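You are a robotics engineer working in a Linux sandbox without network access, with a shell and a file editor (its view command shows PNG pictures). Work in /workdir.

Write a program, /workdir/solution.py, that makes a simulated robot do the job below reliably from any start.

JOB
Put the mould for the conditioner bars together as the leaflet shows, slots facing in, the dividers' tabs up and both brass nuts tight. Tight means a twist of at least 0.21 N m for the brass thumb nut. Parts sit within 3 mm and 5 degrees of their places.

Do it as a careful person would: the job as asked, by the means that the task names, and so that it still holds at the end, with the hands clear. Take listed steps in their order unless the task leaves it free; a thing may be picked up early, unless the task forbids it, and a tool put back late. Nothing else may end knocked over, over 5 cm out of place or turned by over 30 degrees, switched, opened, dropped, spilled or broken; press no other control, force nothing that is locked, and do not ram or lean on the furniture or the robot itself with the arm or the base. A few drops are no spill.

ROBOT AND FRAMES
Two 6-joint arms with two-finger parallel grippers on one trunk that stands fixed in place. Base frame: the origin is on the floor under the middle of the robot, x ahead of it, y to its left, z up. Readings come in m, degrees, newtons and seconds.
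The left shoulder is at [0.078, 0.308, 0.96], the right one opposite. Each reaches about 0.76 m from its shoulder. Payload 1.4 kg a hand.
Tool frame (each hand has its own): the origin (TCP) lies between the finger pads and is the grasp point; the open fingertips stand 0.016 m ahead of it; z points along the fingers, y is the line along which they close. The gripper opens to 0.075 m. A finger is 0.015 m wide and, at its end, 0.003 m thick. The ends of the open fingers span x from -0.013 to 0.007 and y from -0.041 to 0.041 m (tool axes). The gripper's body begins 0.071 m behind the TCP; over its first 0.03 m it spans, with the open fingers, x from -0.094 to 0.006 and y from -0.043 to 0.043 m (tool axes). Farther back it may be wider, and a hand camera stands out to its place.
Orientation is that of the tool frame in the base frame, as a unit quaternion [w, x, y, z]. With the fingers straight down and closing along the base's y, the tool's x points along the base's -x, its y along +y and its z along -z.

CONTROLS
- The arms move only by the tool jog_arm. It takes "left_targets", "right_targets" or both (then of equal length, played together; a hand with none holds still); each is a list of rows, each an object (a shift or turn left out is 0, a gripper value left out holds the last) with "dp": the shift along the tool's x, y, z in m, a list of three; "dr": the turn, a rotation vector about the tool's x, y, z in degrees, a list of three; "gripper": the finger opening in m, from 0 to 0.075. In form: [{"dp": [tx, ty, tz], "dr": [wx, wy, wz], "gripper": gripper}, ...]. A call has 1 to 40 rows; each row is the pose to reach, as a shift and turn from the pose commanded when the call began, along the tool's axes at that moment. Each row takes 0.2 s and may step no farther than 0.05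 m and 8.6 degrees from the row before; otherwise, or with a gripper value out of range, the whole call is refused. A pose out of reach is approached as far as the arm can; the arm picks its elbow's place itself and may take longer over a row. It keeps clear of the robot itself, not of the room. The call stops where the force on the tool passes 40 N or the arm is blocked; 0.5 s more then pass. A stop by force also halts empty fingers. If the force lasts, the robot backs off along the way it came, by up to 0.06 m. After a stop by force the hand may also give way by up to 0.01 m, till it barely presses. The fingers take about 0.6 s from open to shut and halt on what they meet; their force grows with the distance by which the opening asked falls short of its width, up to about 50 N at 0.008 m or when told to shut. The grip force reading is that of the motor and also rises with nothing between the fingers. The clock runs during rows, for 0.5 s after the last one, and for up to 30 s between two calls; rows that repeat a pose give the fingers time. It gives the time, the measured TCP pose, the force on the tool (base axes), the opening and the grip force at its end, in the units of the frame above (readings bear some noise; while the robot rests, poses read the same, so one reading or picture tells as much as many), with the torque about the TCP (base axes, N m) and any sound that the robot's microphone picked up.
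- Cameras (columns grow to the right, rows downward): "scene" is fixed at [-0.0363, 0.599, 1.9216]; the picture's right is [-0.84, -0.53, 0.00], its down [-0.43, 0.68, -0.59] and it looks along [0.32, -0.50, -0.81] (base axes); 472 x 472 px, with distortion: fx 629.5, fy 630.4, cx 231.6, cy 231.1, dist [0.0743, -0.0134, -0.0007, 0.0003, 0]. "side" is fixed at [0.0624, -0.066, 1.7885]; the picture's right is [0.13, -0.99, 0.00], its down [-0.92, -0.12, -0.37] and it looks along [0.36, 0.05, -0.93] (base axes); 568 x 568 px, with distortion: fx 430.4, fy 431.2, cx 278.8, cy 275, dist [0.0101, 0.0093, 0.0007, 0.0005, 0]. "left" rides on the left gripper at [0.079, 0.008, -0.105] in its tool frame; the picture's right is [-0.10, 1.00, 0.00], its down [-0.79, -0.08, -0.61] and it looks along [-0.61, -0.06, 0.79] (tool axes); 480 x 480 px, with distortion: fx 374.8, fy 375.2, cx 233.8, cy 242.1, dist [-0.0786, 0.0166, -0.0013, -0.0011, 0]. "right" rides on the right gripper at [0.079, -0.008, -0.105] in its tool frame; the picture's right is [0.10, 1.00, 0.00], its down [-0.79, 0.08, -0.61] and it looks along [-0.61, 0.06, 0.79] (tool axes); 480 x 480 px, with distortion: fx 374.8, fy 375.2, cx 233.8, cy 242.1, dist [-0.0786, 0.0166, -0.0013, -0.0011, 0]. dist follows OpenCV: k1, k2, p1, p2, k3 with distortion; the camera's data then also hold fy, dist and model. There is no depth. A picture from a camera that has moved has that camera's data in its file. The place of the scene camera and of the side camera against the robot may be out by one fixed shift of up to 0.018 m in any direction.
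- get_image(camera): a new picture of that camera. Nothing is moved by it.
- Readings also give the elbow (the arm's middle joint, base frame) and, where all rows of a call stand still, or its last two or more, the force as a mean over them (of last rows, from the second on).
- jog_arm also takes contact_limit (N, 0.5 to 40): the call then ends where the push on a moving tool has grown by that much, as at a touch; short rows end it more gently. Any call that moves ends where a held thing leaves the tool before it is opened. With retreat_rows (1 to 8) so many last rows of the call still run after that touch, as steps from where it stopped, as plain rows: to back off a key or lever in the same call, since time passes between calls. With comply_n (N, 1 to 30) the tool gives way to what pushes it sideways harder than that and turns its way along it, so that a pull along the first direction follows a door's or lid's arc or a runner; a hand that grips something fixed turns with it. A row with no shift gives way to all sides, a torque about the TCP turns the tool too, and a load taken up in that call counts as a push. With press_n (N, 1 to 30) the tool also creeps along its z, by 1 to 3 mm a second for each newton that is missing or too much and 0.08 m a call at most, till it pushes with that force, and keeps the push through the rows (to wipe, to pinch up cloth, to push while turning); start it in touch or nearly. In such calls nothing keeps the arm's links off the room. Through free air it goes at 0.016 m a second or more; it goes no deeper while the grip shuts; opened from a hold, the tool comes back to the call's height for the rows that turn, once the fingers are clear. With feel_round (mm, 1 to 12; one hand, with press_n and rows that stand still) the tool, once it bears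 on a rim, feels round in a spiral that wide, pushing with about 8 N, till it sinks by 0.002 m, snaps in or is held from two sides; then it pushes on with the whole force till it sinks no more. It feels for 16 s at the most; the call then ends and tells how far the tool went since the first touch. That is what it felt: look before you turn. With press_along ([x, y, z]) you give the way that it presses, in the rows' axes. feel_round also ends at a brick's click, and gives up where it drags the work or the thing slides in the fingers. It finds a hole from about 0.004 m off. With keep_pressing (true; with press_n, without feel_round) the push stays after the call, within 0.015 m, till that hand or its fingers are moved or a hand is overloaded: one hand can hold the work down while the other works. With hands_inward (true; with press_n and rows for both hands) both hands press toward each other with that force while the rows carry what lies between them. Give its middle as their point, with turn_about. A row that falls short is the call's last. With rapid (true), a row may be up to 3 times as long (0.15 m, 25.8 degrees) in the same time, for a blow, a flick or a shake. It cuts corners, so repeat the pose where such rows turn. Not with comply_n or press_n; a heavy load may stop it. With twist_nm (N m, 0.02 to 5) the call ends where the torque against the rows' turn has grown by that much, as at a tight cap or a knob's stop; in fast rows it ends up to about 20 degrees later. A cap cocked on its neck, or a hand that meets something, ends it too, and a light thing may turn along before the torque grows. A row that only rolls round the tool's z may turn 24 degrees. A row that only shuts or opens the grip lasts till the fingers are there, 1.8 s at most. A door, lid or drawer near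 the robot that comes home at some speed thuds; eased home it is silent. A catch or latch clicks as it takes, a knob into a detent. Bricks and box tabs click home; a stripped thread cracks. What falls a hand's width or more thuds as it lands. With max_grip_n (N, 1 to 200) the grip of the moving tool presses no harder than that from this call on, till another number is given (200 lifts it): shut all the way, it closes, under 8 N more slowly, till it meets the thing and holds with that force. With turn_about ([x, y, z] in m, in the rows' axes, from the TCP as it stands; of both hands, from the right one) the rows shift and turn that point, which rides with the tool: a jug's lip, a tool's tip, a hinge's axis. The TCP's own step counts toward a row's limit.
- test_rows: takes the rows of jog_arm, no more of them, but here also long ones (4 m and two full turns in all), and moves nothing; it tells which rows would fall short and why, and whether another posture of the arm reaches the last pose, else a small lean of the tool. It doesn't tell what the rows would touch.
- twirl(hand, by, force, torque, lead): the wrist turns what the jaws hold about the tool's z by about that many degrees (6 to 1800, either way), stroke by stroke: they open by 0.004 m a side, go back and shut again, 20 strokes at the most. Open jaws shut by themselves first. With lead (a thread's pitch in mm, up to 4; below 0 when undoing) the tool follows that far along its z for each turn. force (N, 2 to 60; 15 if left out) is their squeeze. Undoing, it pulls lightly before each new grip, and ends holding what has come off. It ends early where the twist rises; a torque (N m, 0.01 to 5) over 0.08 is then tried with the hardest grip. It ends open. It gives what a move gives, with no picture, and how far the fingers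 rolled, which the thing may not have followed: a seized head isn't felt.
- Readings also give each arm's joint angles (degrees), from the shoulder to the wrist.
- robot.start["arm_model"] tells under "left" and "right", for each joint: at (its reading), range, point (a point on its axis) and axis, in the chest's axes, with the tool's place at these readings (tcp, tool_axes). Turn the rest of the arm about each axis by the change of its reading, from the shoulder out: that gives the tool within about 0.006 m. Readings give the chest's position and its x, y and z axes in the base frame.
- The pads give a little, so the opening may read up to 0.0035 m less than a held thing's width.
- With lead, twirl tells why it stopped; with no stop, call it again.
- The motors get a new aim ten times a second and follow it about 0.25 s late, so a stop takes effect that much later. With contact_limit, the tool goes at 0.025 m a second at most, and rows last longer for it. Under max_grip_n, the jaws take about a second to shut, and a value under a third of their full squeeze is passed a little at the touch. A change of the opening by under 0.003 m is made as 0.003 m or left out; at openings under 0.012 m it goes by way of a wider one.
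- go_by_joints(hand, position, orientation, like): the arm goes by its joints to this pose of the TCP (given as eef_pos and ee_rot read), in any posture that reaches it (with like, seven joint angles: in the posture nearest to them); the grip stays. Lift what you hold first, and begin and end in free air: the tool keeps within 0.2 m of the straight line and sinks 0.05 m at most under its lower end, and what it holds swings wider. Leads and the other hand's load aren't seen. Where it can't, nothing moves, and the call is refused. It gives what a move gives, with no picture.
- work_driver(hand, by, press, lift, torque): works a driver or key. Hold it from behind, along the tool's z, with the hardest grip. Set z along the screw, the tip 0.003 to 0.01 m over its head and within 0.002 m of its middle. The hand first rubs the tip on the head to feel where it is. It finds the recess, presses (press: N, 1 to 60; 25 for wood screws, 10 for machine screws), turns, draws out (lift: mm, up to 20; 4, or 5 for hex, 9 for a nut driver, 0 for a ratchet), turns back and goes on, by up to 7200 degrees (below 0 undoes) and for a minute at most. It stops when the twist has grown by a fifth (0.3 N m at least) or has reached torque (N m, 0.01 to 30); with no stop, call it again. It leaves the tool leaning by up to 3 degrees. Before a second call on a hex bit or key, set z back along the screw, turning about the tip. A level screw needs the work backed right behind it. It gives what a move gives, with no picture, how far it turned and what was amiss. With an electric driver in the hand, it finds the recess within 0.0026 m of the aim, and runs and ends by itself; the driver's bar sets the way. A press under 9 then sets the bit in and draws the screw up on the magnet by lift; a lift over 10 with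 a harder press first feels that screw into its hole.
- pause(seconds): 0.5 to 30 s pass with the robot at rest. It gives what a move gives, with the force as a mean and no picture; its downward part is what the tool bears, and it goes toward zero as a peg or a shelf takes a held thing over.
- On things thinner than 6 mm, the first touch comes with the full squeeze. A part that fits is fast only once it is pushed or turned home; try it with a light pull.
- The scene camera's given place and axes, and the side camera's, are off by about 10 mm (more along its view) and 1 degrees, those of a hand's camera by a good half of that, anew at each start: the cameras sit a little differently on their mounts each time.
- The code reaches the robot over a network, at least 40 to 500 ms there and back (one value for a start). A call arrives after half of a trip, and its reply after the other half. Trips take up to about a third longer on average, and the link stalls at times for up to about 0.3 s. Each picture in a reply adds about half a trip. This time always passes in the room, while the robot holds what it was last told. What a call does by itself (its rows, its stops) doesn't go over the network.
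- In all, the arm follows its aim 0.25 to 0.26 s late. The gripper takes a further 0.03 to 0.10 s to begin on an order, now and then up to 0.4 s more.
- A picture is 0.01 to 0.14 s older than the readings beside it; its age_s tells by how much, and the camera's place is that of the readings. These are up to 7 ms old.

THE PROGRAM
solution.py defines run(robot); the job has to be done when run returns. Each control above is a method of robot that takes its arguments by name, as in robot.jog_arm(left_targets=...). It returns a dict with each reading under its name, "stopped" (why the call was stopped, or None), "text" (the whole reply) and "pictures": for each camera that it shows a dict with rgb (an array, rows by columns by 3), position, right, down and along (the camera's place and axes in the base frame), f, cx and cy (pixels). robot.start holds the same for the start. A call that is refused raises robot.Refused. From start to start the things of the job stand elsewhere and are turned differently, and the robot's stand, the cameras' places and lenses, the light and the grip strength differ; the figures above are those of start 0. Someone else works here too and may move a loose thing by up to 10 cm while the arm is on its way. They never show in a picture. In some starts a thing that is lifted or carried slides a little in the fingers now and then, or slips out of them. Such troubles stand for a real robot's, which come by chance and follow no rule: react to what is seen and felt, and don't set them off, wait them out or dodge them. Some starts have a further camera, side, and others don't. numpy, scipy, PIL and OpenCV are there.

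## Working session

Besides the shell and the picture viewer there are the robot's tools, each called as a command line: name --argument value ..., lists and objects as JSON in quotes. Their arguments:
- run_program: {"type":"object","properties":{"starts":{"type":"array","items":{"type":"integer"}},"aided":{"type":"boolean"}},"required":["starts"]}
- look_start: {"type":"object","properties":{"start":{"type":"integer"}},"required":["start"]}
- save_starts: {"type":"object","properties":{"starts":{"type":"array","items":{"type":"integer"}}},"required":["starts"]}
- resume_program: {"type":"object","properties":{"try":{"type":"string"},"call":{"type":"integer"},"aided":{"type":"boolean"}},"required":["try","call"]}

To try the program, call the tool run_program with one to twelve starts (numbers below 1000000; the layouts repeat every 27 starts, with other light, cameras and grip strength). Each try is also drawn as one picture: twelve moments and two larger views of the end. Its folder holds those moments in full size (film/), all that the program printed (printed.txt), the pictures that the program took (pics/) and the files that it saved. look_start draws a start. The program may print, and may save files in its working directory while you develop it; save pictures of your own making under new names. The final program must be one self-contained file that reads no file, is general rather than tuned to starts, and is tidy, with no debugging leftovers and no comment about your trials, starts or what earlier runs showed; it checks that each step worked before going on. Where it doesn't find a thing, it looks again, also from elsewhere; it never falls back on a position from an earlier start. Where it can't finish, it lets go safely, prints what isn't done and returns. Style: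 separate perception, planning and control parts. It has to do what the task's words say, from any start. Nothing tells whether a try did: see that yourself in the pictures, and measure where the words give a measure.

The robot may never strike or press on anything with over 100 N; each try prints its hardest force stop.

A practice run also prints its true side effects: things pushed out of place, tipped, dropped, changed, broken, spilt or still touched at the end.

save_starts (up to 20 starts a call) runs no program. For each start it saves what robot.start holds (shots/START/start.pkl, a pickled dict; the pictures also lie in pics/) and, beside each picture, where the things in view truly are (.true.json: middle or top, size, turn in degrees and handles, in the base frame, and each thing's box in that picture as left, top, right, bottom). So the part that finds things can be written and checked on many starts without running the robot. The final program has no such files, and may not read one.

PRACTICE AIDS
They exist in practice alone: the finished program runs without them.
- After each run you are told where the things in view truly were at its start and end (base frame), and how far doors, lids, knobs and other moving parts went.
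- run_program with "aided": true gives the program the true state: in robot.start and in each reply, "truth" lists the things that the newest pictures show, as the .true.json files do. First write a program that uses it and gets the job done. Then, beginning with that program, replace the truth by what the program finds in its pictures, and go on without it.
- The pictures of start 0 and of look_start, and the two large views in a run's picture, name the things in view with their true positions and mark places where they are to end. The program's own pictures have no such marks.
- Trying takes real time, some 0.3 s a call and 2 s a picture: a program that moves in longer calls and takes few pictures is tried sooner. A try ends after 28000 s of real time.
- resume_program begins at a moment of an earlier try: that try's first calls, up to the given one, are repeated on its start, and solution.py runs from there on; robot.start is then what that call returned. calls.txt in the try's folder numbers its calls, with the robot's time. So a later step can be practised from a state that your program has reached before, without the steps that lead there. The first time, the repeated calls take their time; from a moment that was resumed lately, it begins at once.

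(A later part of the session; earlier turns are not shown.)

```bash
cd /workdir && cat src/d_estimate.py src/h_arm.py
```

```text
# ======================================================================================
# Perception: the joint estimate of arms, cameras and parts
# ======================================================================================

PLAY = np.array([0.16, 0.1, 0.1, 0.1, 0.15, 0.12]) * DEG
JOINT_NOISE = np.array([0.07, 0.1, 0.1, 0.12, 0.12, 0.12]) * DEG
PICTURE_SLOTS = 30


def nominal_eye(hand):
    """A hand camera's designed pose in its tool frame."""
    eye = pose((0.0793, -0.0079, -0.1045), rot(np.array([-30.55, -27.75, 81.12]) * DEG))
    if hand == "left":
        eye = np.diag([1.0, -1, 1, 1]) @ eye @ np.diag([-1.0, 1, 1, 1])
    return eye


def spread(shift, turn):
    """Covariance of a twist from standard deviations in millimetres and degrees."""
    return np.diag(np.r_[np.broadcast_to(shift, 3) * MM, np.broadcast_to(turn, 3) * DEG] ** 2)


def error_prior(kinematics):
    """Mean and covariance of an arm's joint offsets, its flex and the shift of its stand.

    Together they turn the tool by degrees, but hardly shift it in the middle of its reach.
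    """
    joints = np.array([0, 30, 82, 68, 90, 0]) * DEG
    tool, axes, points = kinematics.chain(joints)
    lever = np.cross(axes, tool[:3, 3] - points).T
    mix = np.vstack([np.eye(12), -np.hstack([lever, lever * kinematics.gravity_torque(joints)])])
    mean = np.array([0, -1.5, 0, 0, 0, 0, 0, 0.1, 0.03, 0.3, 0.2, 0]) * DEG
    doubt = np.array([0.9, 1.4, 2, 4.2, 2, 3.3, 1e-3, 0.07, 0.07, 0.3, 0.4, 0.3]) * DEG
    return mix @ mean, mix * doubt ** 2 @ mix.T + np.diag([0] * 12 + [(2.5 * MM) ** 2] * 3)


def lever_matrix(offset):
    """Takes a twist about one point to the same twist about that point plus an offset."""
    return np.block([[np.eye(3), -skew(offset)], [np.zeros((3, 3)), np.eye(3)]])


def both(rotation):
    """Turns a twist."""
    return np.kron(np.eye(2), rotation[:3, :3])


@dataclass(eq=False)
class Body:
    """A part. Its pose is kept in its parent's frame: the room (None), a hand or the base."""
    shape: Shape
    frame: np.ndarray
    block: slice
    parent: object = None
    in_holder: bool = False
    seat: np.ndarray = None     # its place on the base, once it has been put there


class ArmState:
    """What is known of one arm. Its slices point into the estimate's state."""

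    def __init__(self, hand, grow):
        self.nominal = Kinematics(hand)     # for joint angles as read
        self.kinematics = Kinematics(hand)  # for true joint angles
        self.eye = nominal_eye(hand)
        self.mount = grow(spread(6, 0.7))
        first = grow(*error_prior(self.nominal)[::-1]).start
        self.offsets, self.flex = slice(first, first + 6), slice(first + 6, first + 12)
        self.stand = slice(first + 12, first + 15)
        self.play = grow(np.diag(PLAY / 2) ** 2, PLAY)
        self.noise = grow(np.diag(JOINT_NOISE) ** 2)
        self.joints, self.lag, self.opening = None, np.zeros(6), 0.075
        self.whites, self.shifts = [], []


class Estimate:
    """An extended Kalman filter over the arms' errors, the camera mounts and the parts.

    A joint's true angle is its reading plus an offset, flex under the arm's weight, play
    that trails its last motion, and a rest that changes as it moves. Each of the latest
    pictures keeps its own copy of that rest. An arm's stand may be shifted, too.
    """

    def __init__(self):
        self.values, self.covariance = np.zeros(0), np.zeros((0, 0))
        self.bodies, self.spare_blocks, self.taken = [], [], 0
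        self.arms = {hand: ArmState(hand, self._grow) for hand in HANDS}
        self.slots = [self._grow(np.zeros((6, 6))) for _ in range(PICTURE_SLOTS)]
        self._correct(0 * self.values)

    def _grow(self, covariance, mean=0.0):
        start, size = len(self.values), len(covariance)
        self.values = np.r_[self.values, mean + np.zeros(size)]
        self.covariance = np.pad(self.covariance, (0, size))
        self.covariance[start:, start:] = covariance
        return slice(start, start + size)

    def _restate(self, block, jacobian, added):
        """Makes a block a linear function of the state, plus noise."""
        rows = jacobian @ self.covariance
        self.covariance[block], self.covariance[:, block] = rows, rows.T
        self.covariance[block, block] = rows @ jacobian.T + added

    def _select(self, block, matrix=np.eye(6)):
        out = np.zeros((6, len(self.values)))
        out[:, block] = matrix
        return out

    # ---- arms and cameras

    def note_joints(self, hand, joints):
        """Follows an arm to new readings of its joints."""
        arm = self.arms[hand]
        if arm.joints is not None:
            change = joints - arm.joints
            arm.lag = np.clip(arm.lag - np.where(abs(change) > 0.1 * DEG, change, 0) / PLAY, -1, 1)
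            kept = np.exp(-abs(change) / (3 * DEG) - length(change) / (30 * DEG))
            self.values[arm.noise] *= kept
            self._restate(arm.noise, self._select(arm.noise, np.diag(kept)),
                          np.diag((1 - kept ** 2) * JOINT_NOISE ** 2))
        arm.joints = joints

    def joint_errors(self, hand, joints, lag, noise):
        arm, values = self.arms[hand], self.values
        return (values[arm.offsets] + values[arm.flex] * arm.kinematics.gravity_torque(joints)
                + values[arm.play] * lag + values[noise])

    def _tool(self, hand, picture=None, about=None):
        """A tool's true pose, now or at a picture, and its twist's Jacobian about a point."""
        arm = self.arms[hand]
        joints, lag, noise = ((picture.joints, picture.lag, picture.slot)
                              if picture and picture.hand == hand else (arm.joints, arm.lag, arm.noise))
        tool, axes, points = arm.kinematics.chain(joints + self.joint_errors(hand, joints, lag, noise))
        if about is None:
            return tool, None
        screws = np.vstack([np.cross(axes, about - points).T, axes.T])
        jacobian = self._select(arm.offsets, screws) + self._select(noise, screws)
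        jacobian[:, arm.flex] = screws * arm.kinematics.gravity_torque(joints)
        jacobian[:, arm.play] = screws * lag
        jacobian[:3, arm.stand] = np.eye(3)
        return tool, jacobian

    def tool(self, hand):
        return self._tool(hand)[0]

    def camera(self, picture):
        return self._tool(picture.hand, picture)[0] @ self.arms[picture.hand].eye

    def add_picture(self, hand, shot):
        """Makes a Picture of a camera's reply.

        Its place gives the joints afresh, but for a fixed shift against the arm's readings.
        """
        arm = self.arms[hand]
        given = pose(shot["position"], np.column_stack([shot["right"], shot["down"], shot["along"]]))
        tool = given @ inverse(nominal_eye(hand))
        arm.shifts.append(arm.nominal.tool(arm.joints)[:3, 3] - tool[:3, 3])
        joints = arm.nominal.solve(shifted(tool, np.median(arm.shifts, 0)))
        if abs(joints - arm.joints).max() < 3 * DEG:
            self.note_joints(hand, joints)
        slot = self.slots[self.taken % PICTURE_SLOTS]
        self.taken += 1
        self.values[slot] = self.values[arm.noise]
        self._restate(slot, self._select(arm.noise), 0.1 * np.diag(JOINT_NOISE) ** 2)
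        if len(arm.whites) < 12:
            arm.whites.append(white_samples(shot["rgb"]))
        whites = np.vstack(arm.whites + [[(0.04, -0.1)]])
        return Picture(shot, hand, arm.joints, arm.lag, arm.opening, slot, np.median(whites, 0))

    # ---- parts

    def _parent(self, parent, picture=None, about=None):
        if parent is None:
            return pose(), np.zeros((6, len(self.values)))
        if parent in HANDS:
            return self._tool(parent, picture, about)
        return self.where(parent), None if about is None else self._jacobian(parent, picture, about)

    def where(self, body, picture=None):
        """A part's pose in the room."""
        return self._parent(body.parent, picture)[0] @ body.frame

    def _jacobian(self, body, picture, about):
        parent, jacobian = self._parent(body.parent, picture, about)
        own = lever_matrix(about - (parent @ body.frame)[:3, 3]) @ both(parent)
        return jacobian + self._select(body.block, own)

    def add_body(self, shape, frame, covariance):
        block = self.spare_blocks.pop() if self.spare_blocks else self._grow(covariance)
        body = Body(shape, frame, block)
        self.bodies.append(body)
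        self.assume(body, None, frame, covariance)
        return body

    def forget(self, body):
        self.bodies.remove(body)
        self.spare_blocks.append(body.block)

    def assume(self, body, parent, frame, covariance):
        """Starts afresh with a part's pose in a parent's frame."""
        body.parent, body.frame = parent, frame
        self._restate(body.block, np.zeros((6, len(self.values))), covariance)

    def reparent(self, body, parent):
        """Lets a part ride with another parent from now on."""
        world = self.where(body)
        frame, jacobian = self._parent(parent, None, world[:3, 3])
        relative = both(frame).T @ (self._jacobian(body, None, world[:3, 3]) - jacobian)
        self._restate(body.block, relative, 0)
        body.parent, body.frame = parent, inverse(frame) @ world

    def loosen(self, body, covariance):
        """Allows for a part having moved, along its parent's axes."""
        self.covariance[body.block, body.block] += covariance

    def _correct(self, change):
        self.values += change
        for arm in self.arms.values():
            arm.eye = twisted(arm.eye, change[arm.mount])
            arm.kinematics.origin = arm.nominal.origin + self.values[arm.stand]
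            arm.kinematics.limits = arm.nominal.limits + self.values[arm.offsets]
        for body in self.bodies:
            body.frame = twisted(body.frame, change[body.block])

    def snapshot(self):
        """What restore needs to take back the measurements accepted from now on."""
        return (self.values.copy(), self.covariance.copy(), [arm.eye for arm in self.arms.values()],
                [(body, body.frame) for body in self.bodies])

    def restore(self, snapshot):
        self.values, self.covariance = snapshot[0].copy(), snapshot[1].copy()
        for arm, eye in zip(self.arms.values(), snapshot[2]):
            arm.eye = eye
        for body, frame in snapshot[3]:
            body.frame = frame
        self._correct(0 * self.values)

    # ---- measurements

    def gripper(self, picture):
        """The fingers and the palm, with their poses in a picture's camera frame."""
        from_tool = inverse(self.arms[picture.hand].eye)
        return [(finger, from_tool @ pose(s * picture.opening / 2 * Y))
                for finger, s in zip(FINGERS, (-1, 1))] + [(PALM, from_tool)]

    def scenery(self, picture, without=None):
        """The gripper and the parts, with their poses in a picture's camera frame."""
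        to_camera = inverse(self.camera(picture))
        placed = self.gripper(picture)
        for body in self.bodies:
            frame = to_camera @ self.where(body, picture)
            placed += [(body.shape, frame)] * (body is not without) + [(HOLDER, frame)] * body.in_holder
        return placed

    def relative(self, picture, body):
        """A part's pose in a picture's camera frame, and the Jacobian of its twist there.

        In place of a part, None stands for the camera's own tool.
        """
        arm = self.arms[picture.hand]
        tool = self._tool(picture.hand, picture)[0]
        camera = tool @ arm.eye
        world = self.where(body, picture) if body else tool
        point = world[:3, 3]
        jacobian = -self._select(arm.mount, lever_matrix(point - camera[:3, 3]) @ both(tool))
        if body:
            jacobian += (self._jacobian(body, picture, point)
                         - self._tool(picture.hand, picture, point)[1])
        return inverse(camera) @ world, both(camera).T @ jacobian

    def _prior(self, jacobian):
        return jacobian @ self.covariance @ jacobian.T + spread(0.15, 0.1)

    def fit(self, picture, body, attempts=1):
        """Fits a part to a picture, without changing the estimate."""
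        frame, jacobian = self.relative(picture, body)
        return fit_shape(picture, body.shape, frame, self._prior(jacobian),
                         self.scenery(picture, body), attempts)

    def fit_fingers(self, picture):
        frame, jacobian = self.relative(picture, None)
        return fit_outline(picture, "dark", lambda at: trace_fingers(picture, at), frame,
                           self._prior(jacobian))

    def accept(self, picture, body, fit):
        """Takes a fit into the estimate."""
        frame, jacobian = self.relative(picture, body)
        prior = self._prior(jacobian)
        gain = self.covariance @ jacobian.T @ np.linalg.inv(prior)
        target = twisted(frame, jacobian @ gain @ twist_between(frame, fit.frame))
        self._correct(gain @ twist_between(frame, fit.frame))
        self._correct(gain @ twist_between(self.relative(picture, body)[0], target))
        posterior = np.linalg.solve(np.eye(6) + prior @ fit.information, prior)
        self.covariance -= gain @ (prior - posterior) @ gain.T
        self.covariance = (self.covariance + self.covariance.T) / 2
# ======================================================================================
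# Control: one soft arm
# ======================================================================================

FRICTION = np.array([0.42, 1.3, 0.85, 0.85, 0.85, 0.85]) * DEG
SAG = np.array([0.08, 0.1, 0.35, 0, 0, 0]) * DEG
ARRIVED = np.array([0.12, 0.35, 0.35, 0.15, 0.15, 0.3]) * DEG
WIDE_OPEN = 0.075


class Trouble(Exception):
    """A step can't go on as planned."""


class Arm:
    """Moves an arm along joint paths. Each joint is led by the angle that its friction holds
    back, which is learnt from where the moves end.

    Joint angles given to its methods are true ones, as the estimate has them.
    """

    def __init__(self, robot, hand, estimate):
        self.robot, self.hand, self.estimate = robot, hand, estimate
        self.state = estimate.arms[hand]
        self.kinematics = self.state.kinematics
        self.lead = np.stack([-SAG, FRICTION], 1)
        self.lead_doubt = np.array([np.diag([f, 0.3 * f]) ** 2 for f in FRICTION])
        self.grip = WIDE_OPEN
        self.read(robot.start)
        self.command = self.reading.copy()

    # ---- readings

    def read(self, reply):
        """Takes in a reply; the tool's place is read more finely than the joints."""
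        joints = np.delete(reply[f"{self.hand}_joint angles"], 2) * DEG
        tool, axes, points = self.kinematics.chain(joints)
        lever = np.cross(axes, tool[:3, 3] - points)
        miss = np.array(reply[f"{self.hand}_eef_pos"]) - tool[:3, 3]
        self.reading = joints + lever @ np.linalg.solve(lever.T @ lever + 0.01 * np.eye(3), miss)
        self.estimate.note_joints(self.hand, self.reading)
        self.state.opening = reply[f"{self.hand}_grip_width"]
        self.reply = reply

    @property
    def errors(self):
        return self.estimate.joint_errors(self.hand, self.state.joints, self.state.lag,
                                          self.state.noise)

    @property
    def joints(self):
        return self.state.joints + self.errors

    @property
    def tool(self):
        return self.estimate.tool(self.hand)

    def picture(self):
        shot = self.robot.get_image(camera=self.hand)["pictures"][self.hand]
        return self.estimate.add_picture(self.hand, shot)

    # ---- commands

    def rows(self, commands):
        """jog_arm's rows that lead from the standing command through joint commands."""
        relative = inverse(self.kinematics.tool(self.command)) @ self.kinematics.tool(commands)
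        return [{"dp": frame[:3, 3].tolist(), "dr": (rotvec(frame) / DEG).tolist(),
                 "gripper": float(self.grip)} for frame in relative]

    def send(self, commands, **options):
        """Plays joint commands, one to a row; steps too long for a row are divided."""
        steps, last = [], self.command
        for command in np.clip(commands, JOINT_LOW, JOINT_HIGH):
            twist = twist_between(*self.kinematics.tool(np.array([last, command])))
            count = int(max(length(twist[:3]) / 0.045, length(twist[3:]) / (8 * DEG))) + 1
            steps += list(np.linspace(last, command, count + 1)[1:])
            last = command
        for start in range(0, len(steps), 40):
            part = np.array(steps[start:start + 40])
            self.read(self.robot.jog_arm(**{f"{self.hand}_targets": self.rows(part)}, **options))
            self.command = part[-1]
            if self.reply["stopped"] or "out of reach" in self.reply["text"]:
                self.lose_command()
                return False
        return True

    def lose_command(self):
        """After a stop, the standing command is only known to lie near the readings."""
        self.command = self.reading.copy()
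        self.lead_doubt[:, 0, 0] += FRICTION ** 2

    def as_read(self, path):
        """The readings at which the arm truly has these joint angles."""
        state = self.state
        steps = np.diff(np.vstack([self.joints, path]), axis=0)
        out, lag = [], state.lag
        for joints, step in zip(path, steps):
            lag = np.clip(lag - step / (0.5 * PLAY), -1, 1)
            out.append(joints - self.estimate.joint_errors(self.hand, joints, lag, state.noise))
        return np.array(out)

    def follow(self, path, pace=0.035, free=True, wait=2):
        """Moves along a joint path at up to pace metres a row, then eases the joints' drive.

        A move that may end in a touch isn't free, and teaches nothing about friction.
        """
        goals = self.as_read(path)
        tools = self.kinematics.tool(np.vstack([self.reading, goals]))
        cost = np.maximum(length(np.diff(tools[:, :3, 3], axis=0)), 0.3 * length(
            rotvec(tools[1:, :3, :3] @ np.swapaxes(tools[:-1, :3, :3], 1, 2))))
        travelled = np.r_[0, np.cumsum(cost + 1e-9)]
        count = int(travelled[-1] / pace) + 1
        marks = np.linspace(0, 1, count + 1)
        if count > 3:
            marks = np.interp(np.linspace(0, 1, count + 3), [0, 2 / (count + 2), count / (count + 2), 1],
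                              [0, 1 / count, 1 - 1 / count, 1])
        goals = np.array([np.interp(marks * travelled[-1], travelled, column)
                          for column in np.vstack([self.reading, goals]).T]).T
        drive, drives = np.zeros(6), []
        for step in np.diff(goals, axis=0):
            drive = np.clip(drive + step / (0.08 * DEG), -1, 1)
            drives.append(drive)
        commands = goals[1:] + self.lead[:, 0] + self.lead[:, 1] * np.array(drives)
        for waypoint in goals[1:-1]:
            self.estimate.note_joints(self.hand, waypoint) if count > 3 else None
        start = self.reading
        done = self.send(np.vstack([commands, [commands[-1]] * wait, [goals[-1] + self.lead[:, 0]]]))
        if done and free:
            self.learn(commands[-1], drive, (self.reading - start) * drive > 0.5 * DEG)
        self.last_move = (start, goals[-1], commands[-1], drive, self.reading, count)
        return done

    def learn(self, command, drive, moved):
        """Updates each moved joint's lead from how far it stayed behind its command."""
        for j in np.flatnonzero(moved & (abs(drive) == 1)):
            row = np.array([1, drive[j]])
            doubt = self.lead_doubt[j] + np.diag([0.04, 0.02]) ** 2 * DEG ** 2
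            gain = doubt @ row / (row @ doubt @ row + (0.25 * FRICTION[j]) ** 2)
            miss = command[j] - self.reading[j] - row @ self.lead[j]
            self.lead[j] += gain * np.clip(miss, -2 * FRICTION[j], 2 * FRICTION[j])
            self.lead_doubt[j] = doubt - np.outer(gain, row @ doubt)

    def set_grip(self, opening, **options):
        """Moves only the fingers."""
        self.grip = opening
        self.send(np.array([self.command] * 2), **options)
```

```bash
cd /workdir && cat src/f_paths.py src/g_grasps.py
```

```text
# ======================================================================================
# Planning: free space, paths and viewpoints
# ======================================================================================

def thin_out(points, cell):
    """One of the points in each cube of a lattice."""
    return points[np.unique(np.floor(points / cell), axis=0, return_index=True)[1]]


WIDE_OPEN = 0.075
FINGER_POINTS = [np.vstack([finger.corners, thin_out(finger.points, 4 * MM),
                            thin_out(finger.skin, 9 * MM)]) for finger in FINGERS]
WRIST = Shape("wrist", "dark", [Solid(block((-82, -6), (-38, 38), (-205, -110)), "dark")],
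              spacing=8 * MM)
CAMERA_BOX = np.array(list(itertools.product((-1, 0, 1), repeat=3))) * 17 * MM


def hand_points(eye, opening, coarse=False):
    """Points all over a gripper with its wrist and camera, in the tool frame."""
    stalk = np.linspace((0, 0, -0.12), eye[:3, 3] - 0.02 * Z, 8)
    body = np.vstack([PALM.corners, PALM.skin, WRIST.corners, WRIST.skin, stalk,
                      carry(eye, CAMERA_BOX - 12 * MM * Z)])
    fingers = [points + s * opening / 2 * Y for points, s in zip(FINGER_POINTS, (-1, 1))]
    if coarse:
        return np.vstack([thin_out(body, 45 * MM)] + [points[:20] for points in fingers]
                         + [thin_out(points, 18 * MM) for points in fingers])
    return np.vstack([body] + fingers)


class Obstacles:
    """The table's contents as height maps, for telling how clear of them points are."""

    GRID = Grid(2 * MM)
    MARGINS = np.array([0, 2, 4, 8, 14, 24]) * MM

    def __init__(self, boards, backdrop, placed):
        grid = self.GRID
        on_board = cv2.dilate(boards.astype(np.uint8), np.ones((3, 3)))[MAP.index(grid.points)]
        self.ground = np.where(on_board, BOARD_Z, TABLE_Z)
        behind = grid.points[..., 0] - backdrop[MAP.index(grid.points[0])[1]]
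        heights = np.where(behind > 0, TABLE_Z + 0.03 + 3 * behind, 0).astype(np.float32)
        solids = [carry(frame, solid.corners) for shape, frame in placed for solid in shape.solids]
        self.things = np.zeros(grid.shape, np.float32)
        for corners in sorted(solids, key=lambda corners: corners[:, 2].max()):
            grid.fill(self.things, corners, float(corners[:, 2].max()))
        heights = np.maximum(heights, self.things)
        sizes = 2 * np.rint(self.MARGINS / grid.cell).astype(int) + 1
        self.grown = np.stack([cv2.dilate(heights, cv2.getStructuringElement(cv2.MORPH_ELLIPSE, (k, k)))
                               for k in sizes], -1)

    def clearance(self, frames, points, floor_weight=1.0):
        """For each frame, about how far its points stay from everything; 24 mm at most.

        The distance to the table or a board counts floor_weight times, or not at all for 0.
        """
        out = []
        for start in range(0, len(frames), 200):
            world = carry(frames[start:start + 200], points).astype(np.float32)
            cells = self.GRID.index(world)
            gaps = (world[..., 2:] - self.grown[cells]).min(1)
            floor = floor_weight * (world[..., 2] - self.ground[cells]).min(1) if floor_weight else 1
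            out.append(np.minimum(np.minimum(gaps, self.MARGINS).max(1), floor))
        return np.concatenate(out + [[]])


def backdrop_line(boards, placed):
    """For each column of the map, the x from which on nothing is known to be free.

    The leaflet and whatever else stands behind the work lies beyond this line.
    """
    covered = boards.astype(np.uint8)
    for shape, frame in placed:
        MAP.fill(covered, carry(frame, shape.corners), 1)
    farthest = (covered * MAP.points[..., 0]).max(0).astype(np.float32)
    return np.maximum(cv2.dilate(farthest[None], np.ones((1, 61)))[0] + 0.045, 0.6)


def straight(start, end, step=8 * MM):
    """Tool poses along a straight line, without the first."""
    twist = twist_between(start, end)
    count = int(max(length(twist[:3]) / step, length(twist[3:]) / (2.5 * DEG))) + 1
    return np.array([twisted(start, twist * k / count) for k in range(1, count + 1)])


def swept(start, end, step=2.5 * DEG):
    """Joint angles along a straight line in joint space, without the first."""
    return np.linspace(start, end, int(abs(end - start).max() / step) + 2)[1:]


def raised(kinematics, tool, height):
    """Joint angles on the way up by a height, drawn in toward the shoulder where need be."""
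    inward = unit((kinematics.origin - tool[:3, 3]) * (1, 1, 0))
    path = [kinematics.solve(tool)]
    for lift in np.linspace(0, height, int(height / 0.01) + 1)[1:]:
        options = kinematics.solve(shifted(tool, lift * Z + np.outer(np.linspace(0, 0.1, 51), inward)))
        fine = kinematics.room(options) > min(kinematics.room(path[0]), 4 * DEG) - 1e-3
        if not fine.any():
            return None
        path.append(options[fine.argmax()])


def plan_path(kinematics, obstacles, points, start, goal):
    """The lowest way up, across and down between two postures that keeps the points clear."""
    def clearances(path):
        return obstacles.clearance(kinematics.tool(path), points)

    ends = []
    for joints in (start, goal):
        lifts = [raised(kinematics, kinematics.tool(joints), height)
                 for height in (0, 0.02, 0.04, 0.07, 0.1, 0.13, 0.17)]
        ends.append([lift for lift in lifts if lift is not None])
    wanted = min(14 * MM, *clearances(np.array([start, goal])))
    best, best_clearance = None, -np.inf
    for up, down in sorted(itertools.product(*ends), key=lambda pair: len(pair[0]) + len(pair[1])):
        across = swept(up[-1], down[-1])
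        if length(kinematics.tool(up[-1])[:3, 3] - kinematics.tool(down[-1])[:3, 3]) > 0.03:
            wanted = 14 * MM
        clearance = clearances(across).min()
        if clearance > best_clearance:
            best, best_clearance = np.vstack([up[1:], across, down[::-1][1:]]), clearance
        if clearance > wanted - 0.1 * MM:
            break
    return best if best_clearance > 1 * MM else None


def view_postures(kinematics, eye, target, distances, elevations=(88, 72, 56, 42)):
    """Postures whose camera has a point in the open part of its picture.

    Gives the joint angles, the tool poses and the directions of sight.
    """
    tilt = turns(0, 17 * DEG)
    distance, elevation, azimuth, roll = np.array(list(itertools.product(
        distances, elevations, range(0, 360, 30), range(0, 360, 20)))).T
    sight = turns(2, azimuth * DEG) @ turns(1, (90 + elevation) * DEG)
    cameras = pose(target - distance[:, None] * sight[..., 2], sight @ turns(2, roll * DEG) @ tilt.T)
    tools = cameras @ inverse(eye)
    joints = kinematics.solve(tools)
    fine = kinematics.room(joints) > 5 * DEG
    return joints[fine], tools[fine], sight[fine, :, 2]


def polar_posture(kinematics, slew, radius, height, tilt, roll):
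    """Joint angles that put the tool at a place around its shoulder; angles in degrees."""
    bearing = turns(2, kinematics.sign * slew * DEG)
    rotation = (bearing @ turns(1, -tilt * DEG) @ np.diag([-1.0, 1, -1])
                @ turns(2, kinematics.sign * roll * DEG))
    return kinematics.solve(pose(kinematics.origin * (1, 1, 0) + bearing @ X * radius + height * Z,
                                 rotation))


PARKING = (-40, 0.30, 0.96, 0, -30)
SURVEY = [(-24, 0.31, 0.95, 0, 0), (-22, 0.44, 0.94, 8, 0), (-24, 0.57, 0.94, 30, -95),
          (16, 0.57, 0.94, 26, -80), (4, 0.46, 0.94, 10, 10), (-2, 0.57, 0.94, 28, 90),
          (42, 0.58, 0.94, 30, 95), (52, 0.44, 0.93, 3, 70), (36, 0.45, 0.94, 10, 0),
          (44, 0.33, 0.95, 0, 10), (26, 0.30, 0.92, 12, -20), (5, 0.30, 0.95, 0, 0)]
# ======================================================================================
# Planning: grasps and regrasps
# ======================================================================================

APPROACH = 0.045            # the hand comes in along its own axis from this far back
OPEN_MARGIN, RELEASE_MARGIN = 0.024, 0.009
REGRASP_COST = 3.0
LEANS = np.array([0, 10, -10, 20, -20, 30, -30, 38, -38, 46, -46]) * DEG


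@dataclass(eq=False)
class Grasp:
    tool: np.ndarray        # the tool's pose in the shape's frame
    contact: np.ndarray     # the point between the fingers, in the shape's frame
    width: float
    cost: float


def grasp_family(contacts, closings, approaches, pitches, tips, width, cost=0.0):
    """Grasps that pivot about the closing line; tips is how far the fingers reach past it (mm)."""
    family = []
    for contact, closing, approach, pitch, tip in itertools.product(
            contacts, closings, approaches, pitches, tips):
        contact = np.array(contact) * MM
        along = rot(closing * pitch * DEG) @ approach
        tool = pose(contact + (tip - 16) * MM * along,
                    np.column_stack([np.cross(closing, along), closing, along]))
        awkward = 0.25 * (pitch / 45) ** 2 + 6 * abs(contact[0]) + 0.02 * (max(tips) - tip)
        family.append(Grasp(tool, contact, width * MM, cost + awkward))
    return family


PITCHES, FLAT_PITCHES = range(-40, 41, 10), (-30, 0, 30)
GRASPS = {
    BASE: grasp_family([(STUD_X, 0, 48)], [Y], [-Z], PITCHES, [10], 8),
    SIDE: (grasp_family([(x, 0, 42) for x in (-36, -12, 12, 36)], [Y, -Y], [-Z], PITCHES, [13], 14)
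           + grasp_family([(x, 0, 27.5) for x in (-30, 0, 30)], [Z, -Z], [Y, -Y], FLAT_PITCHES, [4], 55)),
    WALL: (grasp_family([(0, 0, 38)], [Y], [-Z], PITCHES, [11], 10)
           + grasp_family([(0, 0, 18)], [X, -X], [Y], FLAT_PITCHES, [2], 67)),
    DIVIDER: (grasp_family([(0, 0, 58)], [Y], [-Z], PITCHES, [12], 3)
              + grasp_family([(0, 0, 22)], [X, -X], [Y], [0], [1], 67)),
    BAR: grasp_family([(0, 0, 5)], [Y], [-Z, Z], PITCHES, [7, 4], 34),
    NUT: grasp_family([(0, 0, 14)], [Y], [-Z], range(-180, 180, 15), [9, 5], 28),
}
# Turns that leave a shape as it was.
SYMMETRIES = {shape: pose(rotation=turns(2, np.arange(count) * 2 * np.pi / count))
              for shape, count in ((BASE, 1), (SIDE, 1), (WALL, 2), (DIVIDER, 2), (BAR, 2), (NUT, 24))}


def posture_cost(kinematics, tools):
    """A small cost that grows near the joints' limits, and is infinite beyond them."""
    joints = kinematics.solve(tools)
    room = np.minimum(kinematics.room(joints), joints[..., 2] - JOINT_LOW[2])
    return np.where(room > 3 * DEG, 0.8 * np.exp(-room.clip(0) / (9 * DEG)), np.inf)


def backed_off(tools, distance=APPROACH):
    return shifted(tools, -distance * tools[..., :3, 2])


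def leaned(tools, pivots, angles):
    """Tool poses swung about level lines, through the pivots, that cross the closing line."""
    axes = unit(np.cross(Z, tools[..., :3, 1]))
    swing = Rotation.from_rotvec((axes * angles[..., None]).reshape(-1, 3)).as_matrix()
    return pose(pivots, swing.reshape(tools.shape[:-2] + (3, 3))) @ shifted(tools, -pivots)


def opening_for(grasp, margin, lean=0.0):
    return min(grasp.width + margin + 0.03 * abs(np.sin(lean)), WIDE_OPEN)


@dataclass
class Hold:
    """A hand on a part: the part's pose, the grasp, and how the hand leans as it takes it."""
    hand: str
    frame: np.ndarray
    grasp: Grasp
    lean: float = 0.0
    opening: float = WIDE_OPEN

    @property
    def tool(self):
        return leaned(self.frame @ self.grasp.tool, carry(self.frame, self.grasp.contact[None])[0],
                      np.array(self.lean))


class Holds:
    """The cost of every grasp, by either hand, on a shape at each of some poses.

    The hand must be able to rise from there by the given height. A part that is gripped
    with a lean swings into line with the fingers.
    """

    def __init__(self, arms, obstacles, shape, frames, rise, margins, leans=LEANS[:1], grasps=None):
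        self.grasps = grasps or GRASPS[shape]
        self.ways = list(itertools.product(range(len(SYMMETRIES[shape])), leans, margins))
        self.frames = frames[:, None] @ SYMMETRIES[shape]
        table = np.array([[self._costs(arms[hand], obstacles, grasp, rise) for grasp in self.grasps]
                          for hand in HANDS]).reshape(2 * len(self.grasps), len(frames), -1)
        self.costs, self.choice = table.min(2).T, table.argmin(2).T

    def _costs(self, arm, obstacles, grasp, rise):
        variants, leans, margins = (np.array(column) for column in zip(*self.ways))
        frames = self.frames[:, variants]
        tools = frames @ grasp.tool
        costs = grasp.cost + 0.9 * abs(leans) + 20 * (margins.max() - margins) + 0 * tools[..., 0, 0]
        if leans.any():
            tools = leaned(tools, carry(frames, grasp.contact[None])[..., 0, :], leans)
        costs[tools[..., 2, 2] > -0.45] = np.inf
        for offset in (lambda t: t, backed_off, lambda t: shifted(t, rise * Z)):
            live = np.isfinite(costs)
            costs[live] += posture_cost(arm.kinematics, offset(tools[live])) / 2
        openings = np.array([opening_for(grasp, margin, lean) for _, lean, margin in self.ways])
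        for opening in np.unique(openings):
            live = np.isfinite(costs) & (openings == opening)
            if live.any():
                points = hand_points(arm.eye, opening, coarse=len(frames) > 20)
                clearance = obstacles.clearance(tools[live], points, floor_weight=5)
                costs[live] += np.where(clearance >= 0, np.exp(-clearance.clip(0) / (3 * MM)), np.inf)
        return costs

    def hold(self, place, state):
        hand, grasp = HANDS[state // len(self.grasps)], self.grasps[state % len(self.grasps)]
        variant, lean, margin = self.ways[self.choice[place, state]]
        return Hold(hand, self.frames[place, variant], grasp, lean, opening_for(grasp, margin, lean))


def squared_up(shape, frame):
    """A round part's pose, turned about its axis until its y axis lies level."""
    if shape is not NUT:
        return frame
    return frame @ pose(rotation=turns(2, np.arctan2(frame[2, 1], frame[2, 0])))


def free_rests(shape, obstacles, table, count=900):
    """Random poses in which a shape would rest firmly on one level, clear of everything."""
    rotations = [UPRIGHT] + ([turns(1, np.pi / 2)] if shape is NUT else [])
    spots = MAP.points[table & (MAP.points[..., 0] < 0.68)]
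    frames = []
    for spot in spots[RANDOM.integers(len(spots), size=4 * count)]:
        rotation = turns(2, RANDOM.uniform(0, 2 * np.pi)) @ rotations[RANDOM.integers(len(rotations))]
        frames.append(resting(shape, rotation, spot, obstacles.ground[obstacles.GRID.index(spot)]))
    frames = np.array(frames)
    points = thin_out(shape.points, 12 * MM)
    around = carry(frames, (points - shape.centre) * (1 + 0.012 / (shape.high - shape.centre))
                   + shape.centre)
    flat = (np.ptp(obstacles.ground[obstacles.GRID.index(around)], axis=1) == 0) & table[
        MAP.index(around)].all(1)
    frames = frames[flat]
    return frames[obstacles.clearance(frames, points, floor_weight=0) >= 14 * MM][:count]


def plan_transfer(start, goal, stopovers):
    """The first move of the cheapest way from start to goal, as the holds at its two ends.

    stopovers is called for the holds at places where the part could be regrasped.
    Gives (taking, leaving, the index of the goal or None), or None if there is no way.
    """
    first, last = start.costs[0], goal.costs.min(0)
    if (first + last).min() < REGRASP_COST + 1.5:
        middle, through = None, np.full((1, len(last)), np.inf)
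    else:
        middle, remaining = stopovers(), last
        for _ in range(4):
            onward = REGRASP_COST + (middle.costs + remaining).min(1, keepdims=True)
            through = middle.costs + onward
            remaining = np.minimum(last, through.min(0))
    totals = first + np.minimum(last, through.min(0))
    state = totals.argmin()
    if not np.isfinite(totals[state]):
        return None
    if last[state] <= through[:, state].min():
        place = goal.costs[:, state].argmin()
        return start.hold(0, state), goal.hold(place, state), place
    return start.hold(0, state), middle.hold(through[:, state].argmin(), state), None
```

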